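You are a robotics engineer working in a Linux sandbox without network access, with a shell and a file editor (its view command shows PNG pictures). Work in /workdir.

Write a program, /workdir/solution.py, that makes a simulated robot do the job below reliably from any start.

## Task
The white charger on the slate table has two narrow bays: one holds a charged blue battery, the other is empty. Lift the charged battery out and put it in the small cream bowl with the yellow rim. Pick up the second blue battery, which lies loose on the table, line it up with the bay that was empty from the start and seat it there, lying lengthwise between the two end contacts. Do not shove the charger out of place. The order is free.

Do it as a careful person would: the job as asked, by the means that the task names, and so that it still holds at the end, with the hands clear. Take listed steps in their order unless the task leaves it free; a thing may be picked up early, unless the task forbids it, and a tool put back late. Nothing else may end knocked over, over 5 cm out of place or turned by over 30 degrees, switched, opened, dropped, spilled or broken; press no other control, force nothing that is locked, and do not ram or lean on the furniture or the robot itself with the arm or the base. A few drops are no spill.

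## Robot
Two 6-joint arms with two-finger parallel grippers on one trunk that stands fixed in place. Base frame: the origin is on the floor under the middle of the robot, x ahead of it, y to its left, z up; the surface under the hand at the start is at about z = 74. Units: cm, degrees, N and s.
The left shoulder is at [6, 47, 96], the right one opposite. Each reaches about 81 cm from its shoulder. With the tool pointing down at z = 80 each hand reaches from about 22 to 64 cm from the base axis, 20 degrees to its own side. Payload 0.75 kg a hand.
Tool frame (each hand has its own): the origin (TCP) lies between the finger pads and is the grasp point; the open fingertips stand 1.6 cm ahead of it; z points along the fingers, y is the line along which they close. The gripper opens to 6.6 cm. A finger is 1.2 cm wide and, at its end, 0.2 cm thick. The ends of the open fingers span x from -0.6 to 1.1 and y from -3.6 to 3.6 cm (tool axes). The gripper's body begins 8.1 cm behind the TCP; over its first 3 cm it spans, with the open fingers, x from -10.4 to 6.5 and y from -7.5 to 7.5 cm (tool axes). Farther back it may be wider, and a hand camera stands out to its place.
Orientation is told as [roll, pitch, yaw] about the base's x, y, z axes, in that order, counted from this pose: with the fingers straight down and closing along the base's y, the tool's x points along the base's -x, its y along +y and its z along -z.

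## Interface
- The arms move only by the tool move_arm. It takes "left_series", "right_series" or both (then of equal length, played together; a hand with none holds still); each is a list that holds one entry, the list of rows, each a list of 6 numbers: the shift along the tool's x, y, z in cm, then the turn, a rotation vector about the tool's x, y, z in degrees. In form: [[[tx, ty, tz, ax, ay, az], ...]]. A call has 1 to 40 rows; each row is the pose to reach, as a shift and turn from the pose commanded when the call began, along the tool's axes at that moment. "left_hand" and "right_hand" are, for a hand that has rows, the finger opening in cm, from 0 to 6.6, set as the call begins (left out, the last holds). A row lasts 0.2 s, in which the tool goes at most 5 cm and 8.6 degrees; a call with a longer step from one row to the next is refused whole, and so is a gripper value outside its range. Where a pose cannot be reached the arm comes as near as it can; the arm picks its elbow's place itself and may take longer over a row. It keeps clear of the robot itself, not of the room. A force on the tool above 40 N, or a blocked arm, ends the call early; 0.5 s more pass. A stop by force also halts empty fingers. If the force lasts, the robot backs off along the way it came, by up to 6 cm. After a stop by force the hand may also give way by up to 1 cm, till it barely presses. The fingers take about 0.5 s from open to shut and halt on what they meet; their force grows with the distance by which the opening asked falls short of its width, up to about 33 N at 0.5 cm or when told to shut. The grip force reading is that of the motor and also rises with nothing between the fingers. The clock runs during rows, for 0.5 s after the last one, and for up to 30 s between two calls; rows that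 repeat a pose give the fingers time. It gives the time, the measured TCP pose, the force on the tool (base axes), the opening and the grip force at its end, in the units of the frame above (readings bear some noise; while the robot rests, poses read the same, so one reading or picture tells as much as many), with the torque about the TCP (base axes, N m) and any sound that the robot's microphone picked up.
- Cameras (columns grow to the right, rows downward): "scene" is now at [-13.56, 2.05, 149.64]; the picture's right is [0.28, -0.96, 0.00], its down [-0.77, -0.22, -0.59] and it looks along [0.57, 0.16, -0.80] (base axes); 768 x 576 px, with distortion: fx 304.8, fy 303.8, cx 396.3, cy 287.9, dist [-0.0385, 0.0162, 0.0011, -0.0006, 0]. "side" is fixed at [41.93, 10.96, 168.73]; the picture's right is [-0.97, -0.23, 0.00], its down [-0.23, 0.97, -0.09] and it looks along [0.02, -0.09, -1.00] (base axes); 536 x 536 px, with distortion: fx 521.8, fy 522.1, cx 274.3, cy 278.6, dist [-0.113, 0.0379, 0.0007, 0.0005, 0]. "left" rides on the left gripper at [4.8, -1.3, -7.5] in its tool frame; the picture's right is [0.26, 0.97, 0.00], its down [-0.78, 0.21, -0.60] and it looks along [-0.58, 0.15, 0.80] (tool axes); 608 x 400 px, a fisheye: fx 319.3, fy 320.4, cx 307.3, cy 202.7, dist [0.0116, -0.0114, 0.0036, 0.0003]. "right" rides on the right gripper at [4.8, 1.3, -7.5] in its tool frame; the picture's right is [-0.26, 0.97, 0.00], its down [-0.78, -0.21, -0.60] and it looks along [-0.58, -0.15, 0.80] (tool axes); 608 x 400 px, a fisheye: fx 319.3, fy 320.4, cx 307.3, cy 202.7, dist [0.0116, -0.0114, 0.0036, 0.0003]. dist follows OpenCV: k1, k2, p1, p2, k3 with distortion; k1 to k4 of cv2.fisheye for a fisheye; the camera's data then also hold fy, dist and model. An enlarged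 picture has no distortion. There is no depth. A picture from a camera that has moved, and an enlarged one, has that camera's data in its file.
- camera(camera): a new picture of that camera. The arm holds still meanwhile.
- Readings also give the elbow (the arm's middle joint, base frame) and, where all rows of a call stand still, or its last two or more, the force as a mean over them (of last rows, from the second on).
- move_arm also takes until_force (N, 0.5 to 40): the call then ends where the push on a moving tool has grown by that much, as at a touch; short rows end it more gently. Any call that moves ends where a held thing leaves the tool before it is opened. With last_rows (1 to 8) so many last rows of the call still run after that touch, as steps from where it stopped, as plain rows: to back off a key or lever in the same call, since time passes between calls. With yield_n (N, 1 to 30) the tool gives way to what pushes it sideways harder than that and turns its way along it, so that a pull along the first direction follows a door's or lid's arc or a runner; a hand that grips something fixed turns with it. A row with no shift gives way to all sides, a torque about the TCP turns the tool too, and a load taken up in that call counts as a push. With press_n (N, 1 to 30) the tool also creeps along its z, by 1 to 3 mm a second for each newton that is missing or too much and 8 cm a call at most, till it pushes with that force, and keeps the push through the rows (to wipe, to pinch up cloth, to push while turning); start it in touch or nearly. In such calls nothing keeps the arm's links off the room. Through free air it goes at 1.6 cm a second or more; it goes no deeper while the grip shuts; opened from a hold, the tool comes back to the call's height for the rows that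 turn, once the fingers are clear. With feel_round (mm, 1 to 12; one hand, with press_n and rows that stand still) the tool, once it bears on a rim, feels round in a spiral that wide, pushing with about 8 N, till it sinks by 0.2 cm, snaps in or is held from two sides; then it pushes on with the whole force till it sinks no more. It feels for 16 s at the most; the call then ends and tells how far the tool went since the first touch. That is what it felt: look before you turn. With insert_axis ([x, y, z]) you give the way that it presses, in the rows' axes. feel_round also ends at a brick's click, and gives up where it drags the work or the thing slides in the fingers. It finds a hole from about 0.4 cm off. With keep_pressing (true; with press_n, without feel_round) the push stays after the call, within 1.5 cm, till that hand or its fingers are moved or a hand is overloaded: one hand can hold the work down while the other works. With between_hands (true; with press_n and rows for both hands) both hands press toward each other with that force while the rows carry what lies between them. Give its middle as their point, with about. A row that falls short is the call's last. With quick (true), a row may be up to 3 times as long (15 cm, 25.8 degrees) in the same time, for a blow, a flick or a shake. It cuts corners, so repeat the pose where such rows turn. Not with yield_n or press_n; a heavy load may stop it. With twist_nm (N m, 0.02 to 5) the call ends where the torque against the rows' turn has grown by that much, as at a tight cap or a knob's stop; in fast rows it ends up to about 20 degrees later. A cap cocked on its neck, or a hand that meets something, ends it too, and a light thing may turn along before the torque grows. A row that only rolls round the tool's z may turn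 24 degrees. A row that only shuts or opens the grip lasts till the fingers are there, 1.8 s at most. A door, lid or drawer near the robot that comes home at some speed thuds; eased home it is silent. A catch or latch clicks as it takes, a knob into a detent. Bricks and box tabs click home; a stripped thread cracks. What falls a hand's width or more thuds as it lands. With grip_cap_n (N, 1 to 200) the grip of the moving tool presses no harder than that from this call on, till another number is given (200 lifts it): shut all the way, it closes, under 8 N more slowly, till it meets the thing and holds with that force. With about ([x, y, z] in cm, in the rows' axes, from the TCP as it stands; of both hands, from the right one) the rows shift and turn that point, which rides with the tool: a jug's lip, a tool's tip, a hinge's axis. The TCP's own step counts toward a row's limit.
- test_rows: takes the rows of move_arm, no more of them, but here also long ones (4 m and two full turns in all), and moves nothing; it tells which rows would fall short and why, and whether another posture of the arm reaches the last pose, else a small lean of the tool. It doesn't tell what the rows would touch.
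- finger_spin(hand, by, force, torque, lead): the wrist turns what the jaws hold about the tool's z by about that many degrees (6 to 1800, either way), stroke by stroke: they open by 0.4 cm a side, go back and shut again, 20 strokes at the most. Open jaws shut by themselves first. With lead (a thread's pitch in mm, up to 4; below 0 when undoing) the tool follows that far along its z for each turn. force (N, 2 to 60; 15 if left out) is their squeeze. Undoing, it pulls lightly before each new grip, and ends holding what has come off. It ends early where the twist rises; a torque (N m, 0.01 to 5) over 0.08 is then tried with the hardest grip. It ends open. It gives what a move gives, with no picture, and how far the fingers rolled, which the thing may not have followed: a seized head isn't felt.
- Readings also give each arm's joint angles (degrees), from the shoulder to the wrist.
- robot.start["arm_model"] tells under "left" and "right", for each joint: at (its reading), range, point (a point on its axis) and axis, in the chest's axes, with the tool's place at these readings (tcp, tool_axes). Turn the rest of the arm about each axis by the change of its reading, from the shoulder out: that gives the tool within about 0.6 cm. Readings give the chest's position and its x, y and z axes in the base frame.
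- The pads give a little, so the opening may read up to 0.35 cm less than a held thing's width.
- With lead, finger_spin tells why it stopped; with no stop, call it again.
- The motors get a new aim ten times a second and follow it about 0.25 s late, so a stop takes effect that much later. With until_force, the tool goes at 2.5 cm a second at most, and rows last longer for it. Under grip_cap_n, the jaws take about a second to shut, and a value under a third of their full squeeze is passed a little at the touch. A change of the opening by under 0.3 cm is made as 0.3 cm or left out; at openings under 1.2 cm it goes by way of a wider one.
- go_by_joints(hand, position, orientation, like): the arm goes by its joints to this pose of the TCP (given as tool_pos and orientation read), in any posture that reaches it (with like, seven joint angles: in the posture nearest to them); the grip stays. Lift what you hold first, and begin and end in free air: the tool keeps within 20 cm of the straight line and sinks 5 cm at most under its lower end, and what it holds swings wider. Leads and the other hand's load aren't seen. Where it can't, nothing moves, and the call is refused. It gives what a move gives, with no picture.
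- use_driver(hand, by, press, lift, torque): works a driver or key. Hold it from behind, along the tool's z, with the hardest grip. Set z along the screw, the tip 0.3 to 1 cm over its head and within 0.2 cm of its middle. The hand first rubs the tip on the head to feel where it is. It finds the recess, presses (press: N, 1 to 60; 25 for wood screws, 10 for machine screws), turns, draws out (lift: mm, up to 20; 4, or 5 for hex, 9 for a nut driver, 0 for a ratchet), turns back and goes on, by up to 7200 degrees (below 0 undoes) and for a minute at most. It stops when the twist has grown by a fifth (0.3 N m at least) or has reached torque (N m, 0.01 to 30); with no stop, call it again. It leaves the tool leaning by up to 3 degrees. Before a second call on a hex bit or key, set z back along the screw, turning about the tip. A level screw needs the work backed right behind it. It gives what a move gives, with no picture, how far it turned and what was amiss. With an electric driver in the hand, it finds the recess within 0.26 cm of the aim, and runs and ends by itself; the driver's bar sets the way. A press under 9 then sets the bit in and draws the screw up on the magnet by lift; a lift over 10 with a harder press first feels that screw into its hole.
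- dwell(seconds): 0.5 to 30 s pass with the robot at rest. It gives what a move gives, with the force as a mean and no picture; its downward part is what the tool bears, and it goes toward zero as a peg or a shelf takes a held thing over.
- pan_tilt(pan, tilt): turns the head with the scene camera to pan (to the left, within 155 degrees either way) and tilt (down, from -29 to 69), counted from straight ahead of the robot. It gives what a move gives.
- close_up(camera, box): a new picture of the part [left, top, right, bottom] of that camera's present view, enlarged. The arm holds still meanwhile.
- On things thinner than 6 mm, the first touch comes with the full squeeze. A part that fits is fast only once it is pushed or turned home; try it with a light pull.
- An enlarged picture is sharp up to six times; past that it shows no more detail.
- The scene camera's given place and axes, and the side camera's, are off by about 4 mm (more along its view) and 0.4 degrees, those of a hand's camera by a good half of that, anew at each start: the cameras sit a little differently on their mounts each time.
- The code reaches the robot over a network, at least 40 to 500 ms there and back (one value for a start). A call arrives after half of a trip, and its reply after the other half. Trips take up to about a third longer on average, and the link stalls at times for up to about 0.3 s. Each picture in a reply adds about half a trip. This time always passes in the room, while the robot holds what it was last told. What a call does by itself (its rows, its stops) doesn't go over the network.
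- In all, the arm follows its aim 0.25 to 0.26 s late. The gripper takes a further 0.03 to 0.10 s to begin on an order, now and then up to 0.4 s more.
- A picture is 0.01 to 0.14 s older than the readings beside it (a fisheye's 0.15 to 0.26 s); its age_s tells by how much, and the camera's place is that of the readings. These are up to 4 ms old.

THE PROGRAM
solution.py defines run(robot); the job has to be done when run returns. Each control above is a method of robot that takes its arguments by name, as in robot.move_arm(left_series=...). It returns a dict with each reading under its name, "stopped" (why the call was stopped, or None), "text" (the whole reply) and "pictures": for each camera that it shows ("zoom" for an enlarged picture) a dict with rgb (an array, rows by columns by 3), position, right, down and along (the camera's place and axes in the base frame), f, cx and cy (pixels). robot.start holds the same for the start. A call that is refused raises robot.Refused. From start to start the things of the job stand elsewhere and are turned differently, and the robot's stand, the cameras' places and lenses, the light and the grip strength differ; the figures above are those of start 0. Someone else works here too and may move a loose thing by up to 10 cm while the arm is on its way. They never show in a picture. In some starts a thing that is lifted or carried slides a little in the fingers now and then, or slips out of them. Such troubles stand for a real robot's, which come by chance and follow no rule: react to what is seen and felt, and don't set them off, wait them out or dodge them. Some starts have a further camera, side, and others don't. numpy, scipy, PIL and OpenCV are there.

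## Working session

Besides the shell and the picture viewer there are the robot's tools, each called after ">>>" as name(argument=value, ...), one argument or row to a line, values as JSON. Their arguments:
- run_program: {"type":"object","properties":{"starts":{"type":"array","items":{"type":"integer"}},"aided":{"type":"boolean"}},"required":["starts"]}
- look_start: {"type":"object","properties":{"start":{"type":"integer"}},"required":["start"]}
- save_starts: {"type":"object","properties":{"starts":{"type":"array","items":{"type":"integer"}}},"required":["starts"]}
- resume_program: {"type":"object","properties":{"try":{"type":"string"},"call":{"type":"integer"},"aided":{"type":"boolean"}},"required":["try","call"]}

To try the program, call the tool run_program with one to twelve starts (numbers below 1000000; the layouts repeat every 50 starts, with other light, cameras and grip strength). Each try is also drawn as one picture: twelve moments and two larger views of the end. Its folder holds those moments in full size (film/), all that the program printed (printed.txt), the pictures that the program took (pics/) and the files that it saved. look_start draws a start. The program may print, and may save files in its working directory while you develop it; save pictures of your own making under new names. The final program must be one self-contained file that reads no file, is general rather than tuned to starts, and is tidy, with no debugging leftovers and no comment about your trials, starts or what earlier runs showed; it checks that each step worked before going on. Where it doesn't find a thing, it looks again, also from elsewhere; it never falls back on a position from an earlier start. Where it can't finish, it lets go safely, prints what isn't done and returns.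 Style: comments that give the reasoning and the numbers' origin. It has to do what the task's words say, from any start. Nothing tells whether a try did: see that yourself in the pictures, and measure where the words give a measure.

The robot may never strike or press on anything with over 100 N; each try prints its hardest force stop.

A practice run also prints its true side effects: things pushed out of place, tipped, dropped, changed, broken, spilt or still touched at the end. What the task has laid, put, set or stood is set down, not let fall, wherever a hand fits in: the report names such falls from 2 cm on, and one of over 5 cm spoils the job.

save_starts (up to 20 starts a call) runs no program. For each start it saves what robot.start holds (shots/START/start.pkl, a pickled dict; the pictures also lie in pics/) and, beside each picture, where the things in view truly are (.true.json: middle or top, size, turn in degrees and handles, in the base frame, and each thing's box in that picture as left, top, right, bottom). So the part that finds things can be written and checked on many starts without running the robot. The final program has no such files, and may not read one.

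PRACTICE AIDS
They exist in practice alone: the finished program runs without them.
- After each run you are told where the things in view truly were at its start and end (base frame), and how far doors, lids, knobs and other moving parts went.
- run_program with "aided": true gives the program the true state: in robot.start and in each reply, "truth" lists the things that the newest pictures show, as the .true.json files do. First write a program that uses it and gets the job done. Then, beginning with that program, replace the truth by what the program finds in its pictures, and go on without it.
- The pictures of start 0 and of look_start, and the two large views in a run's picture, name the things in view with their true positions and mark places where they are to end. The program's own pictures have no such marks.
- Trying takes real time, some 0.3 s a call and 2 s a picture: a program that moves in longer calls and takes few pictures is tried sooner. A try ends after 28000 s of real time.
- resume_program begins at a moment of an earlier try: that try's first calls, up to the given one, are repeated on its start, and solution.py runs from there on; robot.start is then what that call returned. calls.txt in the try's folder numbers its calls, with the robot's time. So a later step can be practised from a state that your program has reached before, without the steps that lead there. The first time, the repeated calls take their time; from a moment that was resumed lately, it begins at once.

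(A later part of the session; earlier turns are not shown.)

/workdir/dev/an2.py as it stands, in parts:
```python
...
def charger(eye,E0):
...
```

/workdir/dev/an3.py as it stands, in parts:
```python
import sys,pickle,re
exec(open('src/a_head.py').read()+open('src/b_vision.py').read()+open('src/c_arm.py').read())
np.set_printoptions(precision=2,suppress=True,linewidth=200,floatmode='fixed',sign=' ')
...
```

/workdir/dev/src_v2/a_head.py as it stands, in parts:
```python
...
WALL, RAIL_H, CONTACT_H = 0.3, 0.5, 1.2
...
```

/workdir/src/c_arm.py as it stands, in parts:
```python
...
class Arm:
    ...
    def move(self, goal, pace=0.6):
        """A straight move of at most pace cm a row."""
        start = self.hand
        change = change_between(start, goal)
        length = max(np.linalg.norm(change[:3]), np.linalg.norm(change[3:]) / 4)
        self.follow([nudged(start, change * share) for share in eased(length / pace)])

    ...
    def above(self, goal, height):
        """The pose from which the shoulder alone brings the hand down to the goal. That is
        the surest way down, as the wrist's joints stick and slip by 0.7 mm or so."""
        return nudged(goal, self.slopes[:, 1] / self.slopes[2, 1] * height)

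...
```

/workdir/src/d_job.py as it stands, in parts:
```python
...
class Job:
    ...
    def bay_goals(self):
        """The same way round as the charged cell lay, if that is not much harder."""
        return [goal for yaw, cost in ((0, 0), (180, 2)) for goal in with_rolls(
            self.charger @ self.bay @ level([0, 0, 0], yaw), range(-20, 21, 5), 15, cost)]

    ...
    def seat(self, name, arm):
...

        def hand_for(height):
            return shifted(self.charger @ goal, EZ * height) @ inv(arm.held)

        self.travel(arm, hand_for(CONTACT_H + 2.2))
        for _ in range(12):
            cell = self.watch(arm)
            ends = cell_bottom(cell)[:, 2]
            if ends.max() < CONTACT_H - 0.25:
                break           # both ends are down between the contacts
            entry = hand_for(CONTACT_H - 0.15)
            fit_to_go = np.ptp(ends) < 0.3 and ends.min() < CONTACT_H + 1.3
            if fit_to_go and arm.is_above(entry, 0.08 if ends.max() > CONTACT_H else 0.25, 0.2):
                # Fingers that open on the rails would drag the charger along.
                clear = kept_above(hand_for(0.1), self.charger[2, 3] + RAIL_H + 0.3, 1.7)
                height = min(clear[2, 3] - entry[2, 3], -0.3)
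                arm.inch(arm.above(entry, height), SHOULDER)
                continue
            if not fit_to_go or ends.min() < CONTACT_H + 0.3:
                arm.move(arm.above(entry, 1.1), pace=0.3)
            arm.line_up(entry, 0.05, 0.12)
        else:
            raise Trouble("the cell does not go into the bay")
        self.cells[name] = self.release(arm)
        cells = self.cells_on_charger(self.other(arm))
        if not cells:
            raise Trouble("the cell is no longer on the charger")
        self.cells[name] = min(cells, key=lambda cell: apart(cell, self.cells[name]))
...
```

>>> run_program(
  starts=[0,2,4,8,13,14,17,18],
  aided=true,
)

```text
start 0: the program ran to its end; ended at 143 s after 72 calls; force stops 0; side effects: none; picture: runs/014_start0/film.png
truly, at the start (base frame, cm): rechargeable cell middle [51.3, -2.1, 76.7], turned -90.0 degrees; small mixing bowl middle [48.9, 20.9, 76.8], turned -68.0 degrees; rechargeable cell middle [54.9, -17.5, 74.7], turned -171.0 degrees; left charger bay top [51.2, 2.2, 76.0], turned -90.0 degrees; cell charger middle [49.7, 0.0, 75.6], turned -90.0 degrees; cell charger cord middle [62.6, 1.6, 77.2]
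truly, at the end (base frame, cm): rechargeable cell middle [48.6, 21.3, 75.2], turned -48.0 degrees; small mixing bowl middle [48.9, 20.9, 76.8], turned -68.0 degrees; rechargeable cell middle [51.3, 2.5, 76.7], turned -89.0 degrees; left charger bay top [51.2, 2.3, 76.0], turned -90.0 degrees
Done: the loose cell seated in the empty bay.
Done: the charged cell in the bowl.

start 2: the program ran to its end; ended at 177 s after 84 calls; force stops 0; side effects: none; picture: runs/014_start2/film.png
truly, at the start (base frame, cm): rechargeable cell middle [56.2, -7.1, 76.7], turned -90.0 degrees; small mixing bowl middle [37.5, 9.5, 76.8], turned 78.0 degrees; rechargeable cell middle [57.7, -15.2, 74.7], turned -26.0 degrees; left charger bay top [56.2, -2.8, 76.0], turned -90.0 degrees; cell charger middle [54.6, -5.0, 75.6], turned -90.0 degrees; cell charger cord middle [67.6, -3.5, 77.2]
truly, at the end (base frame, cm): rechargeable cell middle [37.4, 9.0, 75.2], turned -30.0 degrees; small mixing bowl middle [37.5, 9.5, 76.8], turned 78.0 degrees; rechargeable cell middle [56.0, -2.7, 76.7], turned 90.0 degrees; left charger bay top [56.2, -2.9, 76.0], turned -90.0 degrees
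Looking again: the cell is not where it was expected.
Done: the loose cell seated in the empty bay.
Done: the charged cell in the bowl.

start 4: the program ran to its end; ended at 155 s after 66 calls; force stops 0; side effects: none; picture: runs/014_start4/film.png
truly, at the start (base frame, cm): rechargeable cell middle [51.3, -2.1, 76.7], turned -90.0 degrees; small mixing bowl middle [34.0, 24.3, 76.8], turned 107.0 degrees; rechargeable cell middle [42.3, -23.8, 74.7], turned -95.0 degrees; left charger bay top [51.2, 2.2, 76.0], turned -90.0 degrees; cell charger middle [49.7, 0.0, 75.6], turned -90.0 degrees; cell charger cord middle [62.6, 1.5, 77.2]; cell charger plug middle [73.0, 0.0, 76.1], turned -90.0 degrees
truly, at the end (base frame, cm): rechargeable cell middle [34.2, 24.4, 75.2], turned 170.0 degrees; small mixing bowl middle [34.0, 24.3, 76.8], turned 107.0 degrees; rechargeable cell middle [51.1, 2.3, 76.7], turned -90.0 degrees; left charger bay top [51.2, 2.2, 76.0], turned -90.0 degrees
Done: the loose cell seated in the empty bay.
Done: the charged cell in the bowl.

start 8: the program ran to its end; ended at 178 s after 93 calls; force stops 0; side effects: none; picture: runs/014_start8/film.png
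truly, at the start (base frame, cm): rechargeable cell middle [51.2, -12.1, 76.7], turned -90.0 degrees; small mixing bowl middle [53.6, 11.5, 76.8], turned -108.0 degrees; rechargeable cell middle [54.8, -34.6, 74.7], turned 60.0 degrees; left charger bay top [51.2, -7.8, 76.0], turned -90.0 degrees; cell charger middle [49.6, -10.0, 75.6], turned -90.0 degrees; cell charger cord middle [62.6, -8.5, 77.2]; cell charger plug middle [73.0, -10.0, 76.1], turned -90.0 degrees
truly, at the end (base frame, cm): rechargeable cell middle [53.4, 11.7, 75.2], turned -130.0 degrees; small mixing bowl middle [53.6, 11.5, 76.8], turned -108.0 degrees; rechargeable cell middle [51.3, -7.8, 76.7], turned -89.0 degrees; left charger bay top [51.2, -7.9, 76.0], turned -90.0 degrees; cell charger middle [49.6, -10.1, 75.6], turned -90.0 degrees
Done: the loose cell seated in the empty bay.
Done: the charged cell in the bowl.

start 13: the program ran to its end; ended at 169 s after 77 calls; force stops 0; side effects: none; picture: runs/014_start13/film.png
truly, at the start (base frame, cm): rechargeable cell middle [46.2, -7.1, 76.7], turned -90.0 degrees; small mixing bowl middle [34.1, 10.8, 76.8], turned -104.0 degrees; rechargeable cell middle [34.4, -23.7, 74.7], turned 127.0 degrees; left charger bay top [46.2, -2.8, 76.0], turned -90.0 degrees; cell charger middle [44.6, -5.0, 75.6], turned -90.0 degrees; cell charger cord middle [57.6, -3.4, 77.2]
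truly, at the end (base frame, cm): rechargeable cell middle [34.1, 10.8, 75.2], turned -9.0 degrees; small mixing bowl middle [34.1, 10.8, 76.8], turned -104.0 degrees; rechargeable cell middle [46.2, -3.0, 76.7], turned -90.0 degrees; left charger bay top [46.2, -2.8, 76.0], turned -90.0 degrees; cell charger middle [44.7, -5.0, 75.6], turned -90.0 degrees
Looking again: the cell is not where it was expected.
Done: the loose cell seated in the empty bay.
Done: the charged cell in the bowl.

start 14: the program ran to its end; ended at 233 s after 96 calls; force stops 0; side effects: none; picture: runs/014_start14/film.png
truly, at the start (base frame, cm): rechargeable cell middle [51.3, -2.1, 76.7], turned -90.0 degrees; small mixing bowl middle [36.6, 18.9, 76.8], turned 172.0 degrees; rechargeable cell middle [56.8, -15.9, 74.7], turned 57.0 degrees; left charger bay top [51.2, 2.2, 76.0], turned -90.0 degrees; cell charger middle [49.7, 0.0, 75.6], turned -90.0 degrees; cell charger cord middle [62.6, 1.5, 77.2]
truly, at the end (base frame, cm): rechargeable cell middle [36.7, 18.9, 75.2], turned -71.0 degrees; small mixing bowl middle [36.6, 18.9, 76.8], turned 172.0 degrees; rechargeable cell middle [51.1, 2.4, 76.7], turned 90.0 degrees; left charger bay top [51.2, 2.2, 76.0], turned -90.0 degrees
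Done: the loose cell seated in the empty bay.
Done: the charged cell in the bowl.

start 17: the program ran to its end; ended at 171 s after 90 calls; force stops 0; side effects: none; picture: runs/014_start17/film.png
truly, at the start (base frame, cm): rechargeable cell middle [51.2, -7.1, 76.7], turned -90.0 degrees; small mixing bowl middle [38.6, 22.3, 76.8], turned 24.0 degrees; rechargeable cell middle [35.2, -17.8, 74.7], turned -54.0 degrees; left charger bay top [51.2, -2.8, 76.0], turned -90.0 degrees; cell charger middle [49.6, -5.0, 75.6], turned -90.0 degrees; cell charger cord middle [62.6, -3.5, 77.2]
truly, at the end (base frame, cm): rechargeable cell middle [38.4, 22.0, 75.2], turned -49.0 degrees; small mixing bowl middle [38.6, 22.3, 76.8], turned 24.0 degrees; rechargeable cell middle [51.0, -2.7, 76.7], turned -90.0 degrees; left charger bay top [51.2, -2.8, 76.0], turned -90.0 degrees
Done: the loose cell seated in the empty bay.
Done: the charged cell in the bowl.

start 18: the program ran to its end; ended at 148 s after 65 calls; force stops 0; side effects: none; picture: runs/014_start18/film.png
truly, at the start (base frame, cm): rechargeable cell middle [51.3, -2.1, 76.7], turned -90.0 degrees; small mixing bowl middle [45.9, 20.9, 76.8], turned -2.0 degrees; rechargeable cell middle [55.0, -19.2, 74.7], turned 115.0 degrees; left charger bay top [51.2, 2.2, 76.0], turned -90.0 degrees; cell charger middle [49.7, 0.0, 75.6], turned -90.0 degrees; cell charger cord middle [62.6, 1.6, 77.2]; cell charger plug middle [73.0, 0.0, 76.1], turned -90.0 degrees
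truly, at the end (base frame, cm): rechargeable cell middle [45.8, 20.7, 75.2], turned -48.0 degrees; small mixing bowl middle [45.9, 20.9, 76.8], turned -2.0 degrees; rechargeable cell middle [51.0, 1.6, 76.7], turned 90.0 degrees; left charger bay top [51.2, 1.8, 76.0], turned -90.0 degrees
Done: the loose cell seated in the empty bay.
Done: the charged cell in the bowl.
```

```bash
cd /workdir && cat > dev/sumr.py <<'E'
import sys,re,glob,ast,numpy as np
for run in sys.argv[1:]:
    print('==',run); T=open(run+'/dev.txt').read().splitlines(); last={}; phase=''; cells=None
    for l in T:
        if re.search(r'STOPPED|TROUBLE|LET_GO|  plan [lr]',l): print('  ',l[:150].replace('stopped in row','row').replace('; the commanded pose is now the measured one',''))
        elif 'watch in' in l: print('  ',l[:66])
        elif re.search(r' (PICK|SEAT|PUT_IN_BOWL|LAY_DOWN|SURVEY)',l): phase=l[7:].strip()
        elif 'set_fingers' in l: phase+=' f'+l.split()[3]
        elif 'truth' in l:
            k=l.index('] [') if '] [' in l else None
            if k:
                for n,p in ast.literal_eval(l[k+2:]):
                    if n in last and np.hypot(*np.subtract(p,last[n]))>0.15: print('  ',l[:7],'   MOVED',n,last[n],'->',p,'in',phase)
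                    if n not in last or np.hypot(*np.subtract(p,last[n]))>0.15: last[n]=p
        elif 'check_hold' in l and 'v' in __import__('os').environ.get('V',''): print('  ',l[:100])
    print('  ',[x[:30] for x in open(run+'/printed.txt').read().strip().splitlines()[-2:]])
E
python3 dev/sumr.py runs/014_start*
```

```text
== runs/014_start0
     18.3   plan right grip axis [ 0.82 -0.00 -0.57] pitch 35 roll 0 
     30.4   plan right grip axis [-0.87  0.00  0.50] pitch 30 roll 10 
     65.6   watch in bay frame [-0.34  0.15  3.49] h-0.3 t0.2 held [ 
     69.4   watch in bay frame [ 0.10  0.26  2.29] h0.4 t0.9 held [ 0
     71.9   watch in bay frame [ 0.24  0.22  2.20] h-0.5 t0.2 held [ 
     74.8   watch in bay frame [ 0.05 -0.00  0.68] h-0.1 t3.0 held [ 
     80.2   plan left grip axis [-0.87  0.00  0.50] pitch 30 roll -6 
   ['Done: the loose cell seated in', 'Done: the charged cell in the ']
== runs/014_start13
     17.6   plan right grip axis [ 0.98 -0.00 -0.17] pitch 10 roll 0 
     31.8 LET_GO loose right
     31.8 TROUBLE Trouble('the cell is not where it was expected')
     48.9   plan right grip axis [-0.87  0.00  0.50] pitch 30 roll 15 
     96.6   watch in bay frame [-0.39  0.28  3.48] h-1.2 t-0.3 held [
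    100.3   watch in bay frame [ 0.21  0.36  2.33] h-0.2 t2.2 held [ 
    103.2   watch in bay frame [ 0.01 -0.12  0.32] h0.7 t1.3 held [ 0
    108.8   plan right grip axis [-0.87  0.00  0.50] pitch 30 roll 0 
   ['Done: the loose cell seated in', 'Done: the charged cell in the ']
== runs/014_start14
     20.0   plan right grip axis [ 0.87 -0.00 -0.50] pitch 30 roll -5 
     39.6   plan right grip axis [-0.91  0.00  0.42] pitch 25 roll -10 
     90.1   watch in bay frame [-0.09  0.34  3.68] h0.9 t-0.9 held [ 
     94.3   watch in bay frame [ 0.19  0.29  2.12] h0.2 t1.0 held [ 0
     97.7   watch in bay frame [-0.20 -0.12  0.50] h-0.5 t0.5 held [ 
    104.1   plan right grip axis [-0.77  0.00  0.64] pitch 40 roll 0 
    159.0   plan left grip axis [ 1.00 -0.00 -0.09] pitch 5 roll 0 
   ['Done: the loose cell seated in', 'Done: the charged cell in the ']
== runs/014_start17
     17.2   plan right grip axis [-0.94  0.00  0.34] pitch 20 roll -5 
     55.4   watch in bay frame [-0.22  0.02  3.37] h1.3 t-0.6 held [ 
     66.1   watch in bay frame [ 0.08  0.22  1.77] h0.0 t2.0 held [ 0
     68.5   watch in bay frame [-0.18 -0.10  0.56] h-1.0 t0.7 held [ 
     73.5   plan right grip axis [-0.91  0.00  0.42] pitch 25 roll 0 
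    110.2   plan left grip axis [-1.00  0.00  0.09] pitch 5 roll 0 
   ['Done: the loose cell seated in', 'Done: the charged cell in the ']
== runs/014_start18
     20.5   plan right grip axis [ 0.91 -0.00 -0.42] pitch 25 roll 0 
     58.4   watch in bay frame [-0.21 -0.08  3.49] h-178.9 t1.5 held 
     63.2   watch in bay frame [ 0.14  0.21  2.02] h179.9 t-1.9 held 
     66.9   watch in bay frame [-0.19 -0.10  0.58] h179.3 t0.2 held [
     74.2     MOVED rger [49.7, 0.0] -> [49.6, -0.3] in SEAT loose right f2.2
     74.2   plan left grip axis [-0.87  0.00  0.50] pitch 30 roll -6 
   ['Done: the loose cell seated in', 'Done: the charged cell in the ']
== runs/014_start2
     19.8   plan right grip axis [-0.77  0.00  0.64] pitch 40 roll 0 
     32.9 LET_GO loose right
     32.9 TROUBLE Trouble('the cell is not where it was expected')
     51.8   plan right grip axis [ 0.87 -0.00 -0.50] pitch 30 roll 5 
     85.8   watch in bay frame [-0.25 -0.05  3.55] h180.0 t2.4 held [
    100.5   watch in bay frame [ 0.03  0.10  1.66] h179.5 t-0.3 held 
    103.8   watch in bay frame [-0.13 -0.09  0.78] h179.7 t1.4 held [
    110.0   plan right grip axis [-0.87  0.00  0.50] pitch 30 roll 0 
   ['Done: the loose cell seated in', 'Done: the charged cell in the ']
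== runs/014_start4
     17.0   plan right grip axis [-0.77  0.00  0.64] pitch 40 roll -5 
     58.8   watch in bay frame [-0.16 -0.04  3.50] h-0.3 t-0.2 held [
     62.2   watch in bay frame [ 0.15  0.20  2.14] h-0.4 t0.5 held [ 
     64.6   watch in bay frame [-0.09 -0.06  0.81] h-0.7 t-2.5 held [
     70.1   plan left grip axis [-0.87  0.00  0.50] pitch 30 roll -4 
   ['Done: the loose cell seated in', 'Done: the charged cell in the ']
== runs/014_start8
     16.7   plan right grip axis [-0.97  0.00  0.26] pitch 15 roll 0 
     59.5   watch in bay frame [-0.34 -0.10  3.33] h-2.3 t0.3 held [ 
     63.0   watch in bay frame [ 0.19  0.13  2.16] h0.4 t0.2 held [ 0
     65.8   watch in bay frame [ 0.12  0.09  1.00] h0.6 t-0.8 held [ 
     68.2   watch in bay frame [ 0.09  0.05  0.86] h0.8 t-0.8 held [ 
     73.5   plan right grip axis [-0.98  0.00  0.17] pitch 10 roll 0 
    114.0   plan left grip axis [-0.98  0.00  0.17] pitch 10 roll -5 
   ['Done: the loose cell seated in', 'Done: the charged cell in the ']
```

```bash
cd /workdir && for s in 0 14 13 2; do echo "== $s"; awk '$1<=52' runs/014_start$s/dev.txt | grep -v "correct\|finger \|charger [0-9]\|travel left" | uniq | cut -c1-200 | head -34; done
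```

```text
== 0
   1.3       truth [([51.3, -2.1, 76.7], -90.0, 9), ([54.9, -17.5, 74.7], -171.0, 0)] [('bowl', [48.9, 20.9]), ('rger', [49.7, 0.0])]
   1.3 SURVEY
  10.8   travel right to [ 36.00 -36.00 104.00] err [ 0.00  0.02 -0.11 -0.28 -0.15 -0.03] q [20 -7 99  0 88 20] 
  11.7       truth [([51.3, -2.1, 76.7], -90.0, 9), ([54.9, -17.5, 74.7], -171.0, 0)] [('bowl', [48.9, 20.9])]
  11.7     bowl#9 [ 48.75  20.75  74.00] h0.0 t0.0
  18.3       truth [([51.3, -2.1, 76.7], -90.0, 9), ([54.9, -17.5, 74.7], -171.0, 0)] [('bowl', [48.9, 20.9]), ('rger', [49.7, 0.0])]
  18.3     cells#11 ['[52.94 -2.26 76.72] h180.0 t0.0 L0.91']
  18.3     fit#11 cell 51/67 [51.53 -2.08 76.72] h0.0 t-0.0 moved [-0.11  0.19  0.00 -0.00  0.00  0.02]
  18.3     cells#9 ['[ 55.03 -17.81  74.72] h-76.0 t0.0 L0.92', '[53.15 -2.27 74.72] h0.0 t0.0 L0.78']
  18.3   survey charger [49.92 -0.12 76.00] h-0.1 t0.0 bowl [ 48.75  20.75  74.00] h0.0 t0.0 loose [ 55.03 -17.81  74.72] h-76.0 t0.0 charged [51.53 -2.08 76.72] h0.0 t-0.0 missing set() (1.3s)
  18.3 CARRY loose
  18.3   plan right grip axis [ 0.82 -0.00 -0.57] pitch 35 roll 0 
  18.3       truth [([51.3, -2.1, 76.7], -90.0, 9), ([54.9, -17.5, 74.7], -171.0, 0)] [('bowl', [48.9, 20.9]), ('rger', [49.7, 0.0])]
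  25.8   travel right to [ 52.41 -13.84  90.76] err [-0.05  0.04 -0.02 -0.23 -0.04  0.10] q [ 25  36  70  33  64 -77] 
  25.8       truth [([51.3, -2.1, 76.7], -90.0, 9), ([54.9, -17.5, 74.7], -171.0, 0)] [('bowl', [48.9, 20.9]), ('rger', [49.7, 0.0])]
  25.8 PICK loose right
  27.5   set_fingers right 3.0 -> 3.0 F 0.1 
  30.4   travel right to [ 55.78 -20.82  79.47] err [-0.03  0.08 -0.03 -0.28  0.01  0.20] q [  14   52   62   42   71 -106] 
  30.4       truth [([51.3, -2.1, 76.7], -90.0, 9), ([57.8, -21.7, 74.7], -156.0, 20)] [('bowl', [48.9, 20.9]), ('rger', [49.7, 0.0])]
  30.4     cells#17 ['[ 58.10 -21.89  74.72] h-68.0 t0.0 L1.00']
  30.4     fit#17 cell 76/76 [ 58.01 -21.73  74.60] h-66.1 t-1.4 moved [-0.09  0.16 -0.12  1.31  0.53  1.89]
  30.4     fit#17 cell 51/52 [ 58.55 -22.96  74.58] h114.5 t2.9 moved [-0.04  0.13 -0.13  2.67  1.08  2.53]
  30.4 CARRY loose
  30.4   plan right grip axis [-0.87  0.00  0.50] pitch 30 roll 10 
  30.4       truth [([51.3, -2.1, 76.7], -90.0, 9), ([57.8, -21.7, 74.7], -156.0, 20)] [('bowl', [48.9, 20.9]), ('rger', [49.7, 0.0])]
  30.4 PICK loose right
  32.8   set_fingers right 3.0 -> 3.0 F 0.1 
  44.5   travel right to [ 56.17 -19.72  79.80] err [-0.01  0.17  0.12  0.27 -0.18  0.11] q [ 38  52  59 -27  70 117] 
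  44.5       truth [([51.3, -2.1, 76.7], -90.0, 9), ([57.8, -21.7, 74.7], -156.0, 20)] [('bowl', [48.9, 20.9]), ('rger', [49.7, 0.0])]
  44.5     cells#22 ['[ 58.03 -22.18  74.60] h-68.0 t0.0 L0.99']
  44.5     fit#22 cell 94/98 [ 57.95 -22.19  74.53] h-67.0 t-0.0 moved [-0.08 -0.01 -0.07  0.03  0.01  1.03]
  44.5     fit#22 cell 58/98 [ 58.36 -23.18  74.66] h112.9 t-3.8 moved [-0.15  0.21  0.06 -3.57 -1.44  0.93]
  48.5   move right err [ 0.26  0.23  0.14  0.28 -0.23  0.08] 
  48.5       truth [([51.3, -2.1, 76.7], -90.0, 9), ([57.8, -21.7, 74.7], -156.0, 20)] [('bowl', [48.9, 20.9]), ('rger', [49.7, 0.0])]
== 14
   1.2       truth [([51.3, -2.1, 76.7], -90.0, 9), ([56.8, -15.9, 74.7], 57.0, 0)] [('bowl', [36.6, 18.9]), ('rger', [49.7, 0.0])]
   1.2 SURVEY
  11.9   travel right to [ 36.00 -36.00 104.00] err [ 0.08 -0.04 -0.14 -0.04  0.05  0.15] q [20 -7 99  0 88 20] 
  12.8       truth [([51.3, -2.1, 76.7], -90.0, 9), ([56.8, -15.9, 74.7], 57.0, 0)] [('bowl', [36.6, 18.9])]
  12.8     bowl#9 [ 37.00  19.00  74.00] h0.0 t0.0
  20.0       truth [([51.3, -2.1, 76.7], -90.0, 9), ([56.8, -15.9, 74.7], 57.0, 0)] [('bowl', [36.6, 18.9]), ('rger', [49.7, 0.0])]
  20.0     cells#11 ['[52.24 -2.04 76.72] h0.0 t0.0 L1.00']
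  20.0     fit#11 cell 48/67 [52.16 -1.89 76.71] h-0.1 t-0.0 moved [-0.08  0.15 -0.00 -0.00  0.00 -0.13]
  20.0     cells#9 ['[53.81 -2.01 74.72] h0.0 t0.0 L0.95', '[ 57.07 -15.60  74.72] h144.0 t0.0 L0.77']
  20.0   survey charger [ 50.54   0.09  76.00] h0.1 t0.0 bowl [ 37.00  19.00  74.00] h0.0 t0.0 loose [ 57.07 -15.60  74.72] h144.0 t0.0 charged [52.16 -1.89 76.71] h-0.1 t-0.0 missing set() (1.3s)
  20.0 CARRY loose
  20.0   plan right grip axis [ 0.87 -0.00 -0.50] pitch 30 roll -5 
  20.0       truth [([51.3, -2.1, 76.7], -90.0, 9), ([56.8, -15.9, 74.7], 57.0, 0)] [('bowl', [36.6, 18.9]), ('rger', [49.7, 0.0])]
  27.9   travel right to [ 52.34 -13.44  90.98] err [-0.18 -0.10 -0.16 -0.22  0.24  0.00] q [ 26  36  70  33  64 -77] 
  27.9       truth [([51.3, -2.1, 76.7], -90.0, 9), ([56.8, -15.9, 74.7], 57.0, 0)] [('bowl', [36.6, 18.9]), ('rger', [49.7, 0.0])]
  27.9 PICK loose right
  29.9   set_fingers right 3.0 -> 3.0 F 0.1 
  39.6   travel right to [ 54.63 -14.36  79.78] err [-0.07 -0.13 -0.37 -0.03  0.17  0.03] q [ 45  48  68 -35  58 100] 
  39.6       truth [([51.3, -2.1, 76.7], -90.0, 9), ([60.2, -24.2, 74.7], -153.0, 97)] [('bowl', [36.6, 18.9]), ('rger', [49.7, 0.0])]
  39.6     cells#18 ['[ 60.25 -22.92  74.72] h104.0 t0.0 L0.85']
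  39.6     fit#18 cell 34/52 [ 60.20 -23.32  75.05] h117.3 t0.2 moved [-0.05 -0.40  0.33  0.23  0.06 13.29]
  39.6     fit#18 cell 25/75 [ 59.82 -21.66  74.59] h-71.8 t3.9 moved [-0.11  0.00 -0.13 -3.77 -0.94  4.24]
  39.6 CARRY loose
  39.6   plan right grip axis [-0.91  0.00  0.42] pitch 25 roll -10 
  39.6       truth [([51.3, -2.1, 76.7], -90.0, 9), ([60.2, -24.2, 74.7], -153.0, 97)] [('bowl', [36.6, 18.9]), ('rger', [49.7, 0.0])]
  39.6 PICK loose right
  42.4   set_fingers right 3.0 -> 3.0 F 0.1 
== 13
   1.3       truth [([46.2, -7.1, 76.7], -90.0, 9), ([34.4, -23.7, 74.7], 127.0, 0)] [('bowl', [34.1, 10.8]), ('rger', [44.6, -5.0])]
   1.3 SURVEY
  10.0   travel right to [ 36.00 -36.00 104.00] err [ 0.02 -0.03 -0.22 -0.27  0.70 -0.06] q [20 -6 99  0 89 20] 
  10.8       truth [([46.2, -7.1, 76.7], -90.0, 9), ([34.4, -23.7, 74.7], 127.0, 0)] [('bowl', [34.1, 10.8]), ('rger', [44.6, -5.0])]
  10.8     bowl#9 [ 34.25  10.75  74.00] h0.0 t0.0
  17.6       truth [([46.2, -7.1, 76.7], -90.0, 9), ([34.4, -23.7, 74.7], 127.0, 0)] [('bowl', [34.1, 10.8]), ('rger', [44.6, -5.0])]
  17.6     cells#11 ['[48.10 -7.34 76.72] h180.0 t0.0 L0.98']
  17.6     fit#11 cell 48/67 [46.68 -7.20 76.72] h-0.4 t-0.0 moved [-0.11  0.14  0.00  0.00  0.00 -0.38]
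  17.6     cells#9 ['[ 34.55 -24.17  74.72] h-140.0 t0.0 L0.98', '[48.37 -7.55 74.72] h0.0 t0.0 L0.97']
  17.6   survey charger [45.08 -5.23 76.00] h-0.2 t0.0 bowl [ 34.25  10.75  74.00] h0.0 t0.0 loose [ 34.55 -24.17  74.72] h-140.0 t0.0 charged [46.68 -7.20 76.72] h-0.4 t-0.0 missing set() (1.2s)
  17.6 CARRY loose
  17.6   plan right grip axis [ 0.98 -0.00 -0.17] pitch 10 roll 0 
  17.6       truth [([46.2, -7.1, 76.7], -90.0, 9), ([34.4, -23.7, 74.7], 127.0, 0)] [('bowl', [34.1, 10.8]), ('rger', [44.6, -5.0])]
  25.2   travel right to [ 47.09 -18.93  90.95] err [ 0.11 -0.06  0.04 -0.08 -0.21 -0.13] q [ 22  22  92  36  58 -86] 
  25.2       truth [([46.2, -7.1, 76.7], -90.0, 9), ([34.4, -23.7, 74.7], 127.0, 0)] [('bowl', [34.1, 10.8]), ('rger', [44.6, -5.0])]
  25.2 PICK loose right
  26.8   set_fingers right 3.0 -> 3.0 F 0.1 
  31.8   travel right to [ 33.83 -24.77  80.26] err [ 0.08  0.00  0.01  0.08 -0.20  0.31] q [ 38  12 126   2  31  -2] 
  31.8       truth [([46.2, -7.1, 76.7], -90.0, 9), ([25.3, -27.8, 74.7], 126.0, 70)] [('bowl', [34.1, 10.8]), ('rger', [44.6, -5.0])]
  31.8     cells#17 []
  31.8     fit#17 cell 0/98 [ 34.55 -24.17  74.72] h-140.0 t0.0 moved [ 0.00  0.00  0.00  0.00  0.00  0.00]
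  31.8     fit#17 cell 0/98 [ 33.55 -25.00  74.72] h40.0 t0.0 moved [ 0.00  0.00  0.00  0.00  0.00  0.00]
  31.8 LET_GO loose right
  31.8 TROUBLE Trouble('the cell is not where it was expected')
  31.8 SURVEY
  41.9   travel right to [ 36.00 -36.00 104.00] err [-0.06 -0.01  0.11 -0.22 -0.28 -0.08] q [20 -8 99  2 88 20] 
  41.9       truth [([46.2, -7.1, 76.7], -90.0, 9), ([25.3, -27.8, 74.7], 126.0, 70)] [('bowl', [34.1, 10.8]), ('rger', [44.6, -5.0])]
  41.9     bowl#21 [ 34.25  10.75  74.00] h0.0 t0.0
  48.9       truth [([46.2, -7.1, 76.7], -90.0, 9), ([25.3, -27.8, 74.7], 126.0, 70)] [('bowl', [34.1, 10.8]), ('rger', [44.6, -5.0])]
  48.9     cells#23 ['[48.08 -7.36 76.72] h180.0 t0.0 L0.99']
  48.9     fit#23 cell 54/67 [46.68 -7.22 76.71] h-0.3 t-0.0 moved [-0.10  0.14 -0.00  0.00  0.00 -0.34]
  48.9     cells#21 ['[48.37 -7.55 74.72] h0.0 t0.0 L0.97', '[ 25.42 -28.32  74.72] h-148.0 t0.0 L0.97']
  48.9   survey charger [45.08 -5.24 76.00] h-0.2 t0.0 bowl [ 34.25  10.75  74.00] h0.0 t0.0 loose [ 25.42 -28.32  74.72] h-148.0 t0.0 charged [46.68 -7.22 76.71] h-0.3 t-0.0 missing set() (1.0s)
  48.9 CARRY loose
== 2
   1.4       truth [([56.2, -7.1, 76.7], -90.0, 9), ([57.7, -15.2, 74.7], -26.0, 0)] [('bowl', [37.5, 9.5]), ('rger', [54.6, -5.0])]
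   1.4 SURVEY
  12.1   travel right to [ 36.00 -36.00 104.00] err [ 0.05  0.04 -0.01 -0.20  0.21 -0.06] q [20 -7 98  0 88 20] 
  13.1       truth [([56.2, -7.1, 76.7], -90.0, 9), ([57.7, -15.2, 74.7], -26.0, 0)] [('bowl', [37.5, 9.5])]
  13.1     bowl#9 [ 37.50   9.50  74.00] h0.0 t0.0
  19.8       truth [([56.2, -7.1, 76.7], -90.0, 9), ([57.7, -15.2, 74.7], -26.0, 0)] [('bowl', [37.5, 9.5]), ('rger', [54.6, -5.0])]
  19.8     cells#11 ['[56.76 -7.26 76.72] h0.0 t0.0 L0.99', '[ 57.52 -11.75  76.72] h64.0 t0.0 L0.96']
  19.8     fit#11 cell 50/67 [56.75 -7.04 76.71] h0.5 t0.0 moved [-0.00  0.22 -0.00  0.00 -0.00  0.46]
  19.8     cells#9 ['[ 58.15 -15.06  74.72] h64.0 t0.0 L0.96', '[58.69 -7.46 74.72] h0.0 t0.0 L0.78']
  19.8   survey charger [55.04 -5.04 76.00] h-0.1 t0.0 bowl [ 37.50   9.50  74.00] h0.0 t0.0 loose [ 58.15 -15.06  74.72] h64.0 t0.0 charged [56.75 -7.04 76.71] h0.5 t0.0 missing set() (1.3s)
  19.8 CARRY loose
  19.8   plan right grip axis [-0.77  0.00  0.64] pitch 40 roll 0 
  19.8       truth [([56.2, -7.1, 76.7], -90.0, 9), ([57.7, -15.2, 74.7], -26.0, 0)] [('bowl', [37.5, 9.5]), ('rger', [54.6, -5.0])]
  27.6   travel right to [ 57.10 -18.53  90.63] err [-0.05 -0.01 -0.12 -0.12 -0.08  0.13] q [ 18  42  60  33  71 -81] 
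  27.6       truth [([56.2, -7.1, 76.7], -90.0, 9), ([57.7, -15.2, 74.7], -26.0, 0)] [('bowl', [37.5, 9.5]), ('rger', [54.6, -5.0])]
  27.6 PICK loose right
  29.5   set_fingers right 3.0 -> 2.99 F 0.0 
  32.9   travel right to [ 56.63 -18.18  79.19] err [ 0.01  0.03  0.16  0.17  0.13 -0.16] q [ 22  40  89  53  31 -92] 
  32.9       truth [([56.2, -7.1, 76.7], -90.0, 9), ([47.8, -16.3, 74.7], 109.0, 12)] [('bowl', [37.5, 9.5]), ('rger', [54.6, -5.0])]
  32.9     cells#17 []
  32.9     fit#17 cell 0/98 [ 58.15 -15.06  74.72] h64.0 t0.0 moved [ 0.00  0.00  0.00  0.00  0.00  0.00]
  32.9     fit#17 cell 0/98 [ 58.72 -13.90  74.72] h-116.0 t0.0 moved [ 0.00  0.00  0.00  0.00  0.00  0.00]
  32.9 LET_GO loose right
  32.9 TROUBLE Trouble('the cell is not where it was expected')
  32.9 SURVEY
  45.1   travel right to [ 36.00 -36.00 104.00] err [-0.00  0.01  0.14  0.16 -0.13  0.16] q [ 22  -8 100  -3  88  16] 
  45.1       truth [([56.2, -7.1, 76.7], -90.0, 9), ([47.8, -16.3, 74.7], 109.0, 12)] [('bowl', [37.5, 9.5])]
  45.1     bowl#21 [ 37.50   9.50  74.00] h0.0 t0.0
  51.8       truth [([56.2, -7.1, 76.7], -90.0, 9), ([47.8, -16.3, 74.7], 109.0, 12)] [('bowl', [37.5, 9.5]), ('rger', [54.6, -5.0])]
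  51.8     cells#23 ['[56.78 -7.28 76.72] h0.0 t0.0 L0.98', '[ 48.26 -12.91  76.71] h-148.0 t0.0 L0.86']
  51.8     fit#23 cell 43/67 [56.75 -7.04 76.71] h-0.1 t0.0 moved [-0.03  0.24 -0.00  0.00 -0.00 -0.11]
  51.8     cells#21 ['[ 47.65 -16.36  74.72] h-156.0 t0.0 L0.88', '[58.69 -7.18 74.72] h-4.0 t0.0 L0.74']
  51.8   survey charger [55.04 -5.04 76.00] h-0.1 t0.0 bowl [ 37.50   9.50  74.00] h0.0 t0.0 loose [ 47.65 -16.36  74.72] h-156.0 t0.0 charged [56.75 -7.04 76.71] h-0.1 t0.0 missing set() (1.2s)
  51.8 CARRY loose
```

```bash
cd /workdir && cat > dev/ed.py <<'E'
A,B,C,D='src/a_head.py','src/b_vision.py','src/c_arm.py','src/d_job.py'
def sub(path,old,new):
    s=open(path).read(); assert s.count(old)==1,(path,old,s.count(old)); open(path,'w').write(s.replace(old,new))
def between(path,a,b,new):
    s=open(path).read(); i=s.index(a); j=s.index(b,i); open(path,'w').write(s[:i]+new+s[j:])
E
python3 - <<'E'
exec(open('/workdir/dev/ed.py').read())
sub(D,"if ends.max() < CONTACT_H - 0.25:","if ends.max() < CONTACT_H - 0.15:")
sub(D,"entry = hand_for(CONTACT_H - 0.15)","entry = hand_for(CONTACT_H - 0.3)")
sub(D,"self.charger[2, 3] + RAIL_H + 0.3, 1.7)","self.charger[2, 3] + RAIL_H + 0.3, 2.2)")
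sub(D,"height = min(clear[2, 3] - entry[2, 3], -0.3)","height = min(clear[2, 3] - entry[2, 3], -0.1)")
sub(D,"arm.move(arm.above(entry, 1.1), pace=0.3)","arm.move(arm.above(entry, 1.3), pace=0.3)")
sub(D,"ends.min() < CONTACT_H + 1.3","ends.min() < CONTACT_H + 1.4")
sub(D,"range(-20, 21, 5), 15, cost)]","range(-20, 21, 5), 12, cost)]")
E
python3 dev/build.py dev/trace.py
```

```text
1475 lines
```

>>> run_program(
  starts=[9,10,11,12,15,16,19,20,21,22,23,24],
  aided=true,
)

```text
start 9: the program ran to its end; ended at 214 s after 92 calls; force stops 0; side effects: none; picture: runs/015_start9/film.png
truly, at the start (base frame, cm): rechargeable cell middle [51.3, -7.1, 76.7], turned -90.0 degrees; small mixing bowl middle [37.8, 21.7, 76.8], turned -127.0 degrees; rechargeable cell middle [47.8, -29.8, 74.7], turned -18.0 degrees; left charger bay top [51.2, -2.8, 76.0], turned -90.0 degrees; cell charger middle [49.7, -5.0, 75.6], turned -90.0 degrees; cell charger cord middle [62.6, -3.4, 77.2]
truly, at the end (base frame, cm): rechargeable cell middle [38.0, 21.8, 75.2], turned -49.0 degrees; small mixing bowl middle [37.8, 21.7, 76.8], turned -127.0 degrees; rechargeable cell middle [51.2, -2.7, 76.7], turned -89.0 degrees; left charger bay top [51.2, -2.6, 76.0], turned -90.0 degrees
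Done: the loose cell seated in the empty bay.
Done: the charged cell in the bowl.

start 10: the program ran to its end; ended at 206 s after 98 calls; force stops 0; side effects: none; picture: runs/015_start10/film.png
truly, at the start (base frame, cm): rechargeable cell middle [51.2, -7.1, 76.7], turned -90.0 degrees; small mixing bowl middle [38.9, 15.7, 76.8], turned -23.0 degrees; rechargeable cell middle [38.1, -32.6, 74.7], turned 46.0 degrees; left charger bay top [51.2, -2.8, 76.0], turned -90.0 degrees; cell charger middle [49.6, -5.0, 75.6], turned -90.0 degrees; cell charger cord middle [62.6, -3.5, 77.2]; cell charger plug middle [73.0, -5.0, 76.1], turned -90.0 degrees
truly, at the end (base frame, cm): rechargeable cell middle [39.0, 15.9, 75.2], turned -70.0 degrees; small mixing bowl middle [38.9, 15.7, 76.8], turned -23.0 degrees; rechargeable cell middle [51.2, -2.9, 76.7], turned -90.0 degrees; left charger bay top [51.2, -2.8, 76.0], turned -90.0 degrees
Done: the loose cell seated in the empty bay.
Done: the charged cell in the bowl.

start 11: the program ran to its end; ended at 217 s after 100 calls; force stops 0; side effects: none; picture: runs/015_start11/film.png
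truly, at the start (base frame, cm): rechargeable cell middle [46.2, -7.1, 76.7], turned -90.0 degrees; small mixing bowl middle [44.6, 17.3, 76.8], turned 4.0 degrees; rechargeable cell middle [48.0, -16.9, 74.7], turned -79.0 degrees; left charger bay top [46.2, -2.8, 76.0], turned -90.0 degrees; cell charger middle [44.6, -5.0, 75.6], turned -90.0 degrees; cell charger cord middle [57.6, -3.4, 77.2]; cell charger plug middle [68.0, -5.0, 76.1], turned -90.0 degrees
truly, at the end (base frame, cm): rechargeable cell middle [44.6, 17.3, 75.2], turned -49.0 degrees; small mixing bowl middle [44.6, 17.3, 76.8], turned 4.0 degrees; rechargeable cell middle [46.3, -2.9, 76.7], turned 94.0 degrees; left charger bay top [46.3, -3.0, 76.0], turned -88.0 degrees
Done: the loose cell seated in the empty bay.
Done: the charged cell in the bowl.

start 12: the program ran to its end; ended at 214 s after 99 calls; force stops 0; side effects: none; picture: runs/015_start12/film.png
truly, at the start (base frame, cm): rechargeable cell middle [46.3, -12.1, 76.7], turned -90.0 degrees; small mixing bowl middle [48.6, 10.9, 76.8], turned 96.0 degrees; rechargeable cell middle [53.4, -31.4, 74.7], turned 176.0 degrees; left charger bay top [46.2, -7.8, 76.0], turned -90.0 degrees; cell charger middle [44.7, -10.0, 75.6], turned -90.0 degrees; cell charger cord middle [57.6, -8.4, 77.2]; cell charger plug middle [68.0, -10.0, 76.1], turned -90.0 degrees
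truly, at the end (base frame, cm): rechargeable cell middle [48.4, 11.0, 75.2], turned -149.0 degrees; small mixing bowl middle [48.6, 10.9, 76.8], turned 96.0 degrees; rechargeable cell middle [46.1, -7.7, 76.7], turned 90.0 degrees; left charger bay top [46.2, -7.7, 76.0], turned -90.0 degrees; cell charger middle [44.7, -9.9, 75.6], turned -90.0 degrees; cell charger cord middle [57.6, -8.4, 77.2]
Looking again: the cell is not where it was expected.
Done: the loose cell seated in the empty bay.
Done: the charged cell in the bowl.

start 15: the program ran to its end; ended at 512 s after 222 calls; force stops 0; side effects: none; picture: runs/015_start15/film.png
truly, at the start (base frame, cm): rechargeable cell middle [46.2, -7.1, 76.7], turned -90.0 degrees; small mixing bowl middle [37.0, 17.4, 76.8], turned -87.0 degrees; rechargeable cell middle [36.3, -29.5, 74.7], turned -151.0 degrees; left charger bay top [46.2, -2.8, 76.0], turned -90.0 degrees; cell charger middle [44.6, -5.0, 75.6], turned -90.0 degrees; cell charger cord middle [57.6, -3.4, 77.2]; cell charger plug middle [68.0, -5.0, 76.1], turned -90.0 degrees
truly, at the end (base frame, cm): rechargeable cell middle [34.1, 7.7, 74.7], turned 97.0 degrees; small mixing bowl middle [37.0, 17.4, 76.8], turned -87.0 degrees; rechargeable cell middle [46.3, -2.5, 76.7], turned -91.0 degrees; left charger bay top [46.2, -2.6, 76.0], turned -90.0 degrees; cell charger middle [44.7, -4.8, 75.6], turned -90.0 degrees
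Looking again: the cell is not where it was expected.
Looking again: the cell is not where it was expected.
Looking again: the cell is not where it was expected.
Looking again: the cell is not where it was expected.
Looking again: the cell is not where it was expected.
Looking again: the charged cell is out of reach.
Looking again: the cell is not where it was expected.
Looking again: the charged cell is out of reach.
Looking again: the charged cell is out of reach.
Looking again: the charged cell is out of reach.
Looking again: the cell is not where it was expected.
Looking again: the charged cell is out of reach.
Done: the loose cell seated in the empty bay.
NOT DONE: the charged cell in the bowl.

start 16: the program ran to its end; ended at 192 s after 110 calls; force stops 0; side effects: none; picture: runs/015_start16/film.png
truly, at the start (base frame, cm): rechargeable cell middle [46.2, -12.1, 76.7], turned -90.0 degrees; small mixing bowl middle [45.2, 13.8, 76.8], turned 155.0 degrees; rechargeable cell middle [51.3, -18.8, 74.7], turned -28.0 degrees; left charger bay top [46.2, -7.8, 76.0], turned -90.0 degrees; cell charger middle [44.6, -10.0, 75.6], turned -90.0 degrees; cell charger cord middle [57.6, -8.4, 77.2]; cell charger plug middle [68.0, -10.0, 76.1], turned -90.0 degrees
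truly, at the end (base frame, cm): rechargeable cell middle [45.3, 14.0, 75.2], turned -90.0 degrees; small mixing bowl middle [45.2, 13.8, 76.8], turned 155.0 degrees; rechargeable cell middle [46.3, -7.7, 76.7], turned -89.0 degrees; left charger bay top [46.2, -7.7, 76.0], turned -90.0 degrees; cell charger middle [44.7, -9.9, 75.6], turned -90.0 degrees
Done: the loose cell seated in the empty bay.
Done: the charged cell in the bowl.

start 19: the program ran to its end; ended at 234 s after 100 calls; force stops 0; side effects: none; picture: runs/015_start19/film.png
truly, at the start (base frame, cm): rechargeable cell middle [46.2, -7.1, 76.7], turned -90.0 degrees; small mixing bowl middle [38.2, 22.2, 76.8], turned 127.0 degrees; rechargeable cell middle [44.0, -24.0, 74.7], turned -36.0 degrees; left charger bay top [46.2, -2.8, 76.0], turned -90.0 degrees; cell charger middle [44.6, -5.0, 75.6], turned -90.0 degrees; cell charger cord middle [57.6, -3.4, 77.2]; cell charger plug middle [68.0, -5.0, 76.1], turned -90.0 degrees
truly, at the end (base frame, cm): rechargeable cell middle [38.5, 22.5, 75.2], turned 130.0 degrees; small mixing bowl middle [38.2, 22.2, 76.8], turned 127.0 degrees; rechargeable cell middle [46.4, -2.7, 76.7], turned -91.0 degrees; left charger bay top [46.3, -2.9, 76.0], turned -91.0 degrees; cell charger middle [44.7, -5.0, 75.6], turned -91.0 degrees
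Looking again: the cell is not where it was expected.
Done: the loose cell seated in the empty bay.
Done: the charged cell in the bowl.

start 20: the program ran to its end; ended at 198 s after 95 calls; force stops 0; side effects: none; picture: runs/015_start20/film.png
truly, at the start (base frame, cm): rechargeable cell middle [46.3, -7.1, 76.7], turned -90.0 degrees; small mixing bowl middle [46.1, 12.2, 76.8], turned 10.0 degrees; rechargeable cell middle [46.7, -22.5, 74.7], turned 87.0 degrees; left charger bay top [46.2, -2.8, 76.0], turned -90.0 degrees; cell charger middle [44.7, -5.0, 75.6], turned -90.0 degrees; cell charger cord middle [57.6, -3.4, 77.2]; cell charger plug middle [68.0, -5.0, 76.1], turned -90.0 degrees
truly, at the end (base frame, cm): rechargeable cell middle [45.8, 12.1, 75.2], turned -89.0 degrees; small mixing bowl middle [46.1, 12.2, 76.8], turned 10.0 degrees; rechargeable cell middle [46.3, -2.6, 76.7], turned -90.0 degrees; left charger bay top [46.2, -2.5, 76.0], turned -90.0 degrees
Done: the loose cell seated in the empty bay.
Done: the charged cell in the bowl.

start 21: the program ran to its end; ended at 176 s after 91 calls; force stops 0; side effects: none; picture: runs/015_start21/film.png
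truly, at the start (base frame, cm): rechargeable cell middle [51.2, -7.1, 76.7], turned -90.0 degrees; small mixing bowl middle [43.4, 16.7, 76.8], turned -73.0 degrees; rechargeable cell middle [57.1, -14.9, 74.7], turned 105.0 degrees; left charger bay top [51.2, -2.8, 76.0], turned -90.0 degrees; cell charger middle [49.6, -5.0, 75.6], turned -90.0 degrees; cell charger cord middle [62.6, -3.5, 77.2]
truly, at the end (base frame, cm): rechargeable cell middle [43.5, 16.5, 75.2], turned -49.0 degrees; small mixing bowl middle [43.4, 16.7, 76.8], turned -73.0 degrees; rechargeable cell middle [51.1, -2.7, 76.7], turned 89.0 degrees; left charger bay top [51.2, -2.7, 76.0], turned -90.0 degrees
Done: the loose cell seated in the empty bay.
Done: the charged cell in the bowl.

start 22: the program ran to its end; ended at 163 s after 79 calls; force stops 0; side effects: none; picture: runs/015_start22/film.png
truly, at the start (base frame, cm): rechargeable cell middle [46.2, -7.1, 76.7], turned -90.0 degrees; small mixing bowl middle [42.7, 10.4, 76.8], turned 97.0 degrees; rechargeable cell middle [38.1, -18.3, 74.7], turned 63.0 degrees; left charger bay top [46.2, -2.8, 76.0], turned -90.0 degrees; cell charger middle [44.6, -5.0, 75.6], turned -90.0 degrees; cell charger cord middle [57.6, -3.4, 77.2]; cell charger plug middle [68.0, -5.0, 76.1], turned -90.0 degrees
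truly, at the end (base frame, cm): rechargeable cell middle [46.2, -7.1, 76.7], turned -90.0 degrees; small mixing bowl middle [42.7, 10.4, 76.8], turned 97.0 degrees; rechargeable cell middle [38.1, -18.3, 74.7], turned 63.0 degrees; left charger bay top [46.2, -2.8, 76.0], turned -90.0 degrees
Looking again: the charger is not where it was.
Looking again: the charger is not where it was.
Looking again: the charger is not where it was.
Looking again: the charger is not where it was.
Looking again: the charger is not where it was.
Looking again: the charger is not where it was.
Looking again: the charger is not where it was.
Looking again: the charger is not where it was.
Looking again: the charger is not where it was.
Looking again: the charger is not where it was.
Looking again: the charger is not where it was.
Looking again: the charger is not where it was.
NOT DONE: the loose cell seated in the empty bay.
NOT DONE: the charged cell in the bowl.

start 23: the program ran to its end; ended at 192 s after 93 calls; force stops 0; side effects: none; picture: runs/015_start23/film.png
truly, at the start (base frame, cm): rechargeable cell middle [46.2, -7.1, 76.7], turned -90.0 degrees; small mixing bowl middle [35.7, 17.9, 76.8], turned -52.0 degrees; rechargeable cell middle [42.8, -17.3, 74.7], turned 10.0 degrees; left charger bay top [46.2, -2.8, 76.0], turned -90.0 degrees; cell charger middle [44.6, -5.0, 75.6], turned -90.0 degrees; cell charger cord middle [57.6, -3.4, 77.2]; cell charger plug middle [68.0, -5.0, 76.1], turned -90.0 degrees
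truly, at the end (base frame, cm): rechargeable cell middle [35.8, 17.9, 75.2], turned -29.0 degrees; small mixing bowl middle [35.7, 17.9, 76.8], turned -52.0 degrees; rechargeable cell middle [46.2, -2.6, 76.7], turned -90.0 degrees; left charger bay top [46.2, -2.8, 76.0], turned -90.0 degrees; cell charger middle [44.6, -5.0, 75.6], turned -90.0 degrees
Done: the loose cell seated in the empty bay.
Done: the charged cell in the bowl.

start 24: the program ran to its end; ended at 218 s after 88 calls; force stops 0; side effects: none; picture: runs/015_start24/film.png
truly, at the start (base frame, cm): rechargeable cell middle [51.3, -7.1, 76.7], turned -90.0 degrees; small mixing bowl middle [35.9, 19.1, 76.8], turned 114.0 degrees; rechargeable cell middle [59.2, -22.2, 74.7], turned -138.0 degrees; left charger bay top [51.2, -2.8, 76.0], turned -90.0 degrees; cell charger middle [49.7, -5.0, 75.6], turned -90.0 degrees; cell charger cord middle [62.6, -3.4, 77.2]; cell charger plug middle [73.0, -5.0, 76.1], turned -90.0 degrees
truly, at the end (base frame, cm): rechargeable cell middle [36.1, 19.0, 75.2], turned -69.0 degrees; small mixing bowl middle [35.9, 19.1, 76.8], turned 114.0 degrees; rechargeable cell middle [51.1, -2.8, 76.7], turned -90.0 degrees; left charger bay top [51.2, -2.8, 76.0], turned -90.0 degrees
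Done: the loose cell seated in the empty bay.
Done: the charged cell in the bowl.
```

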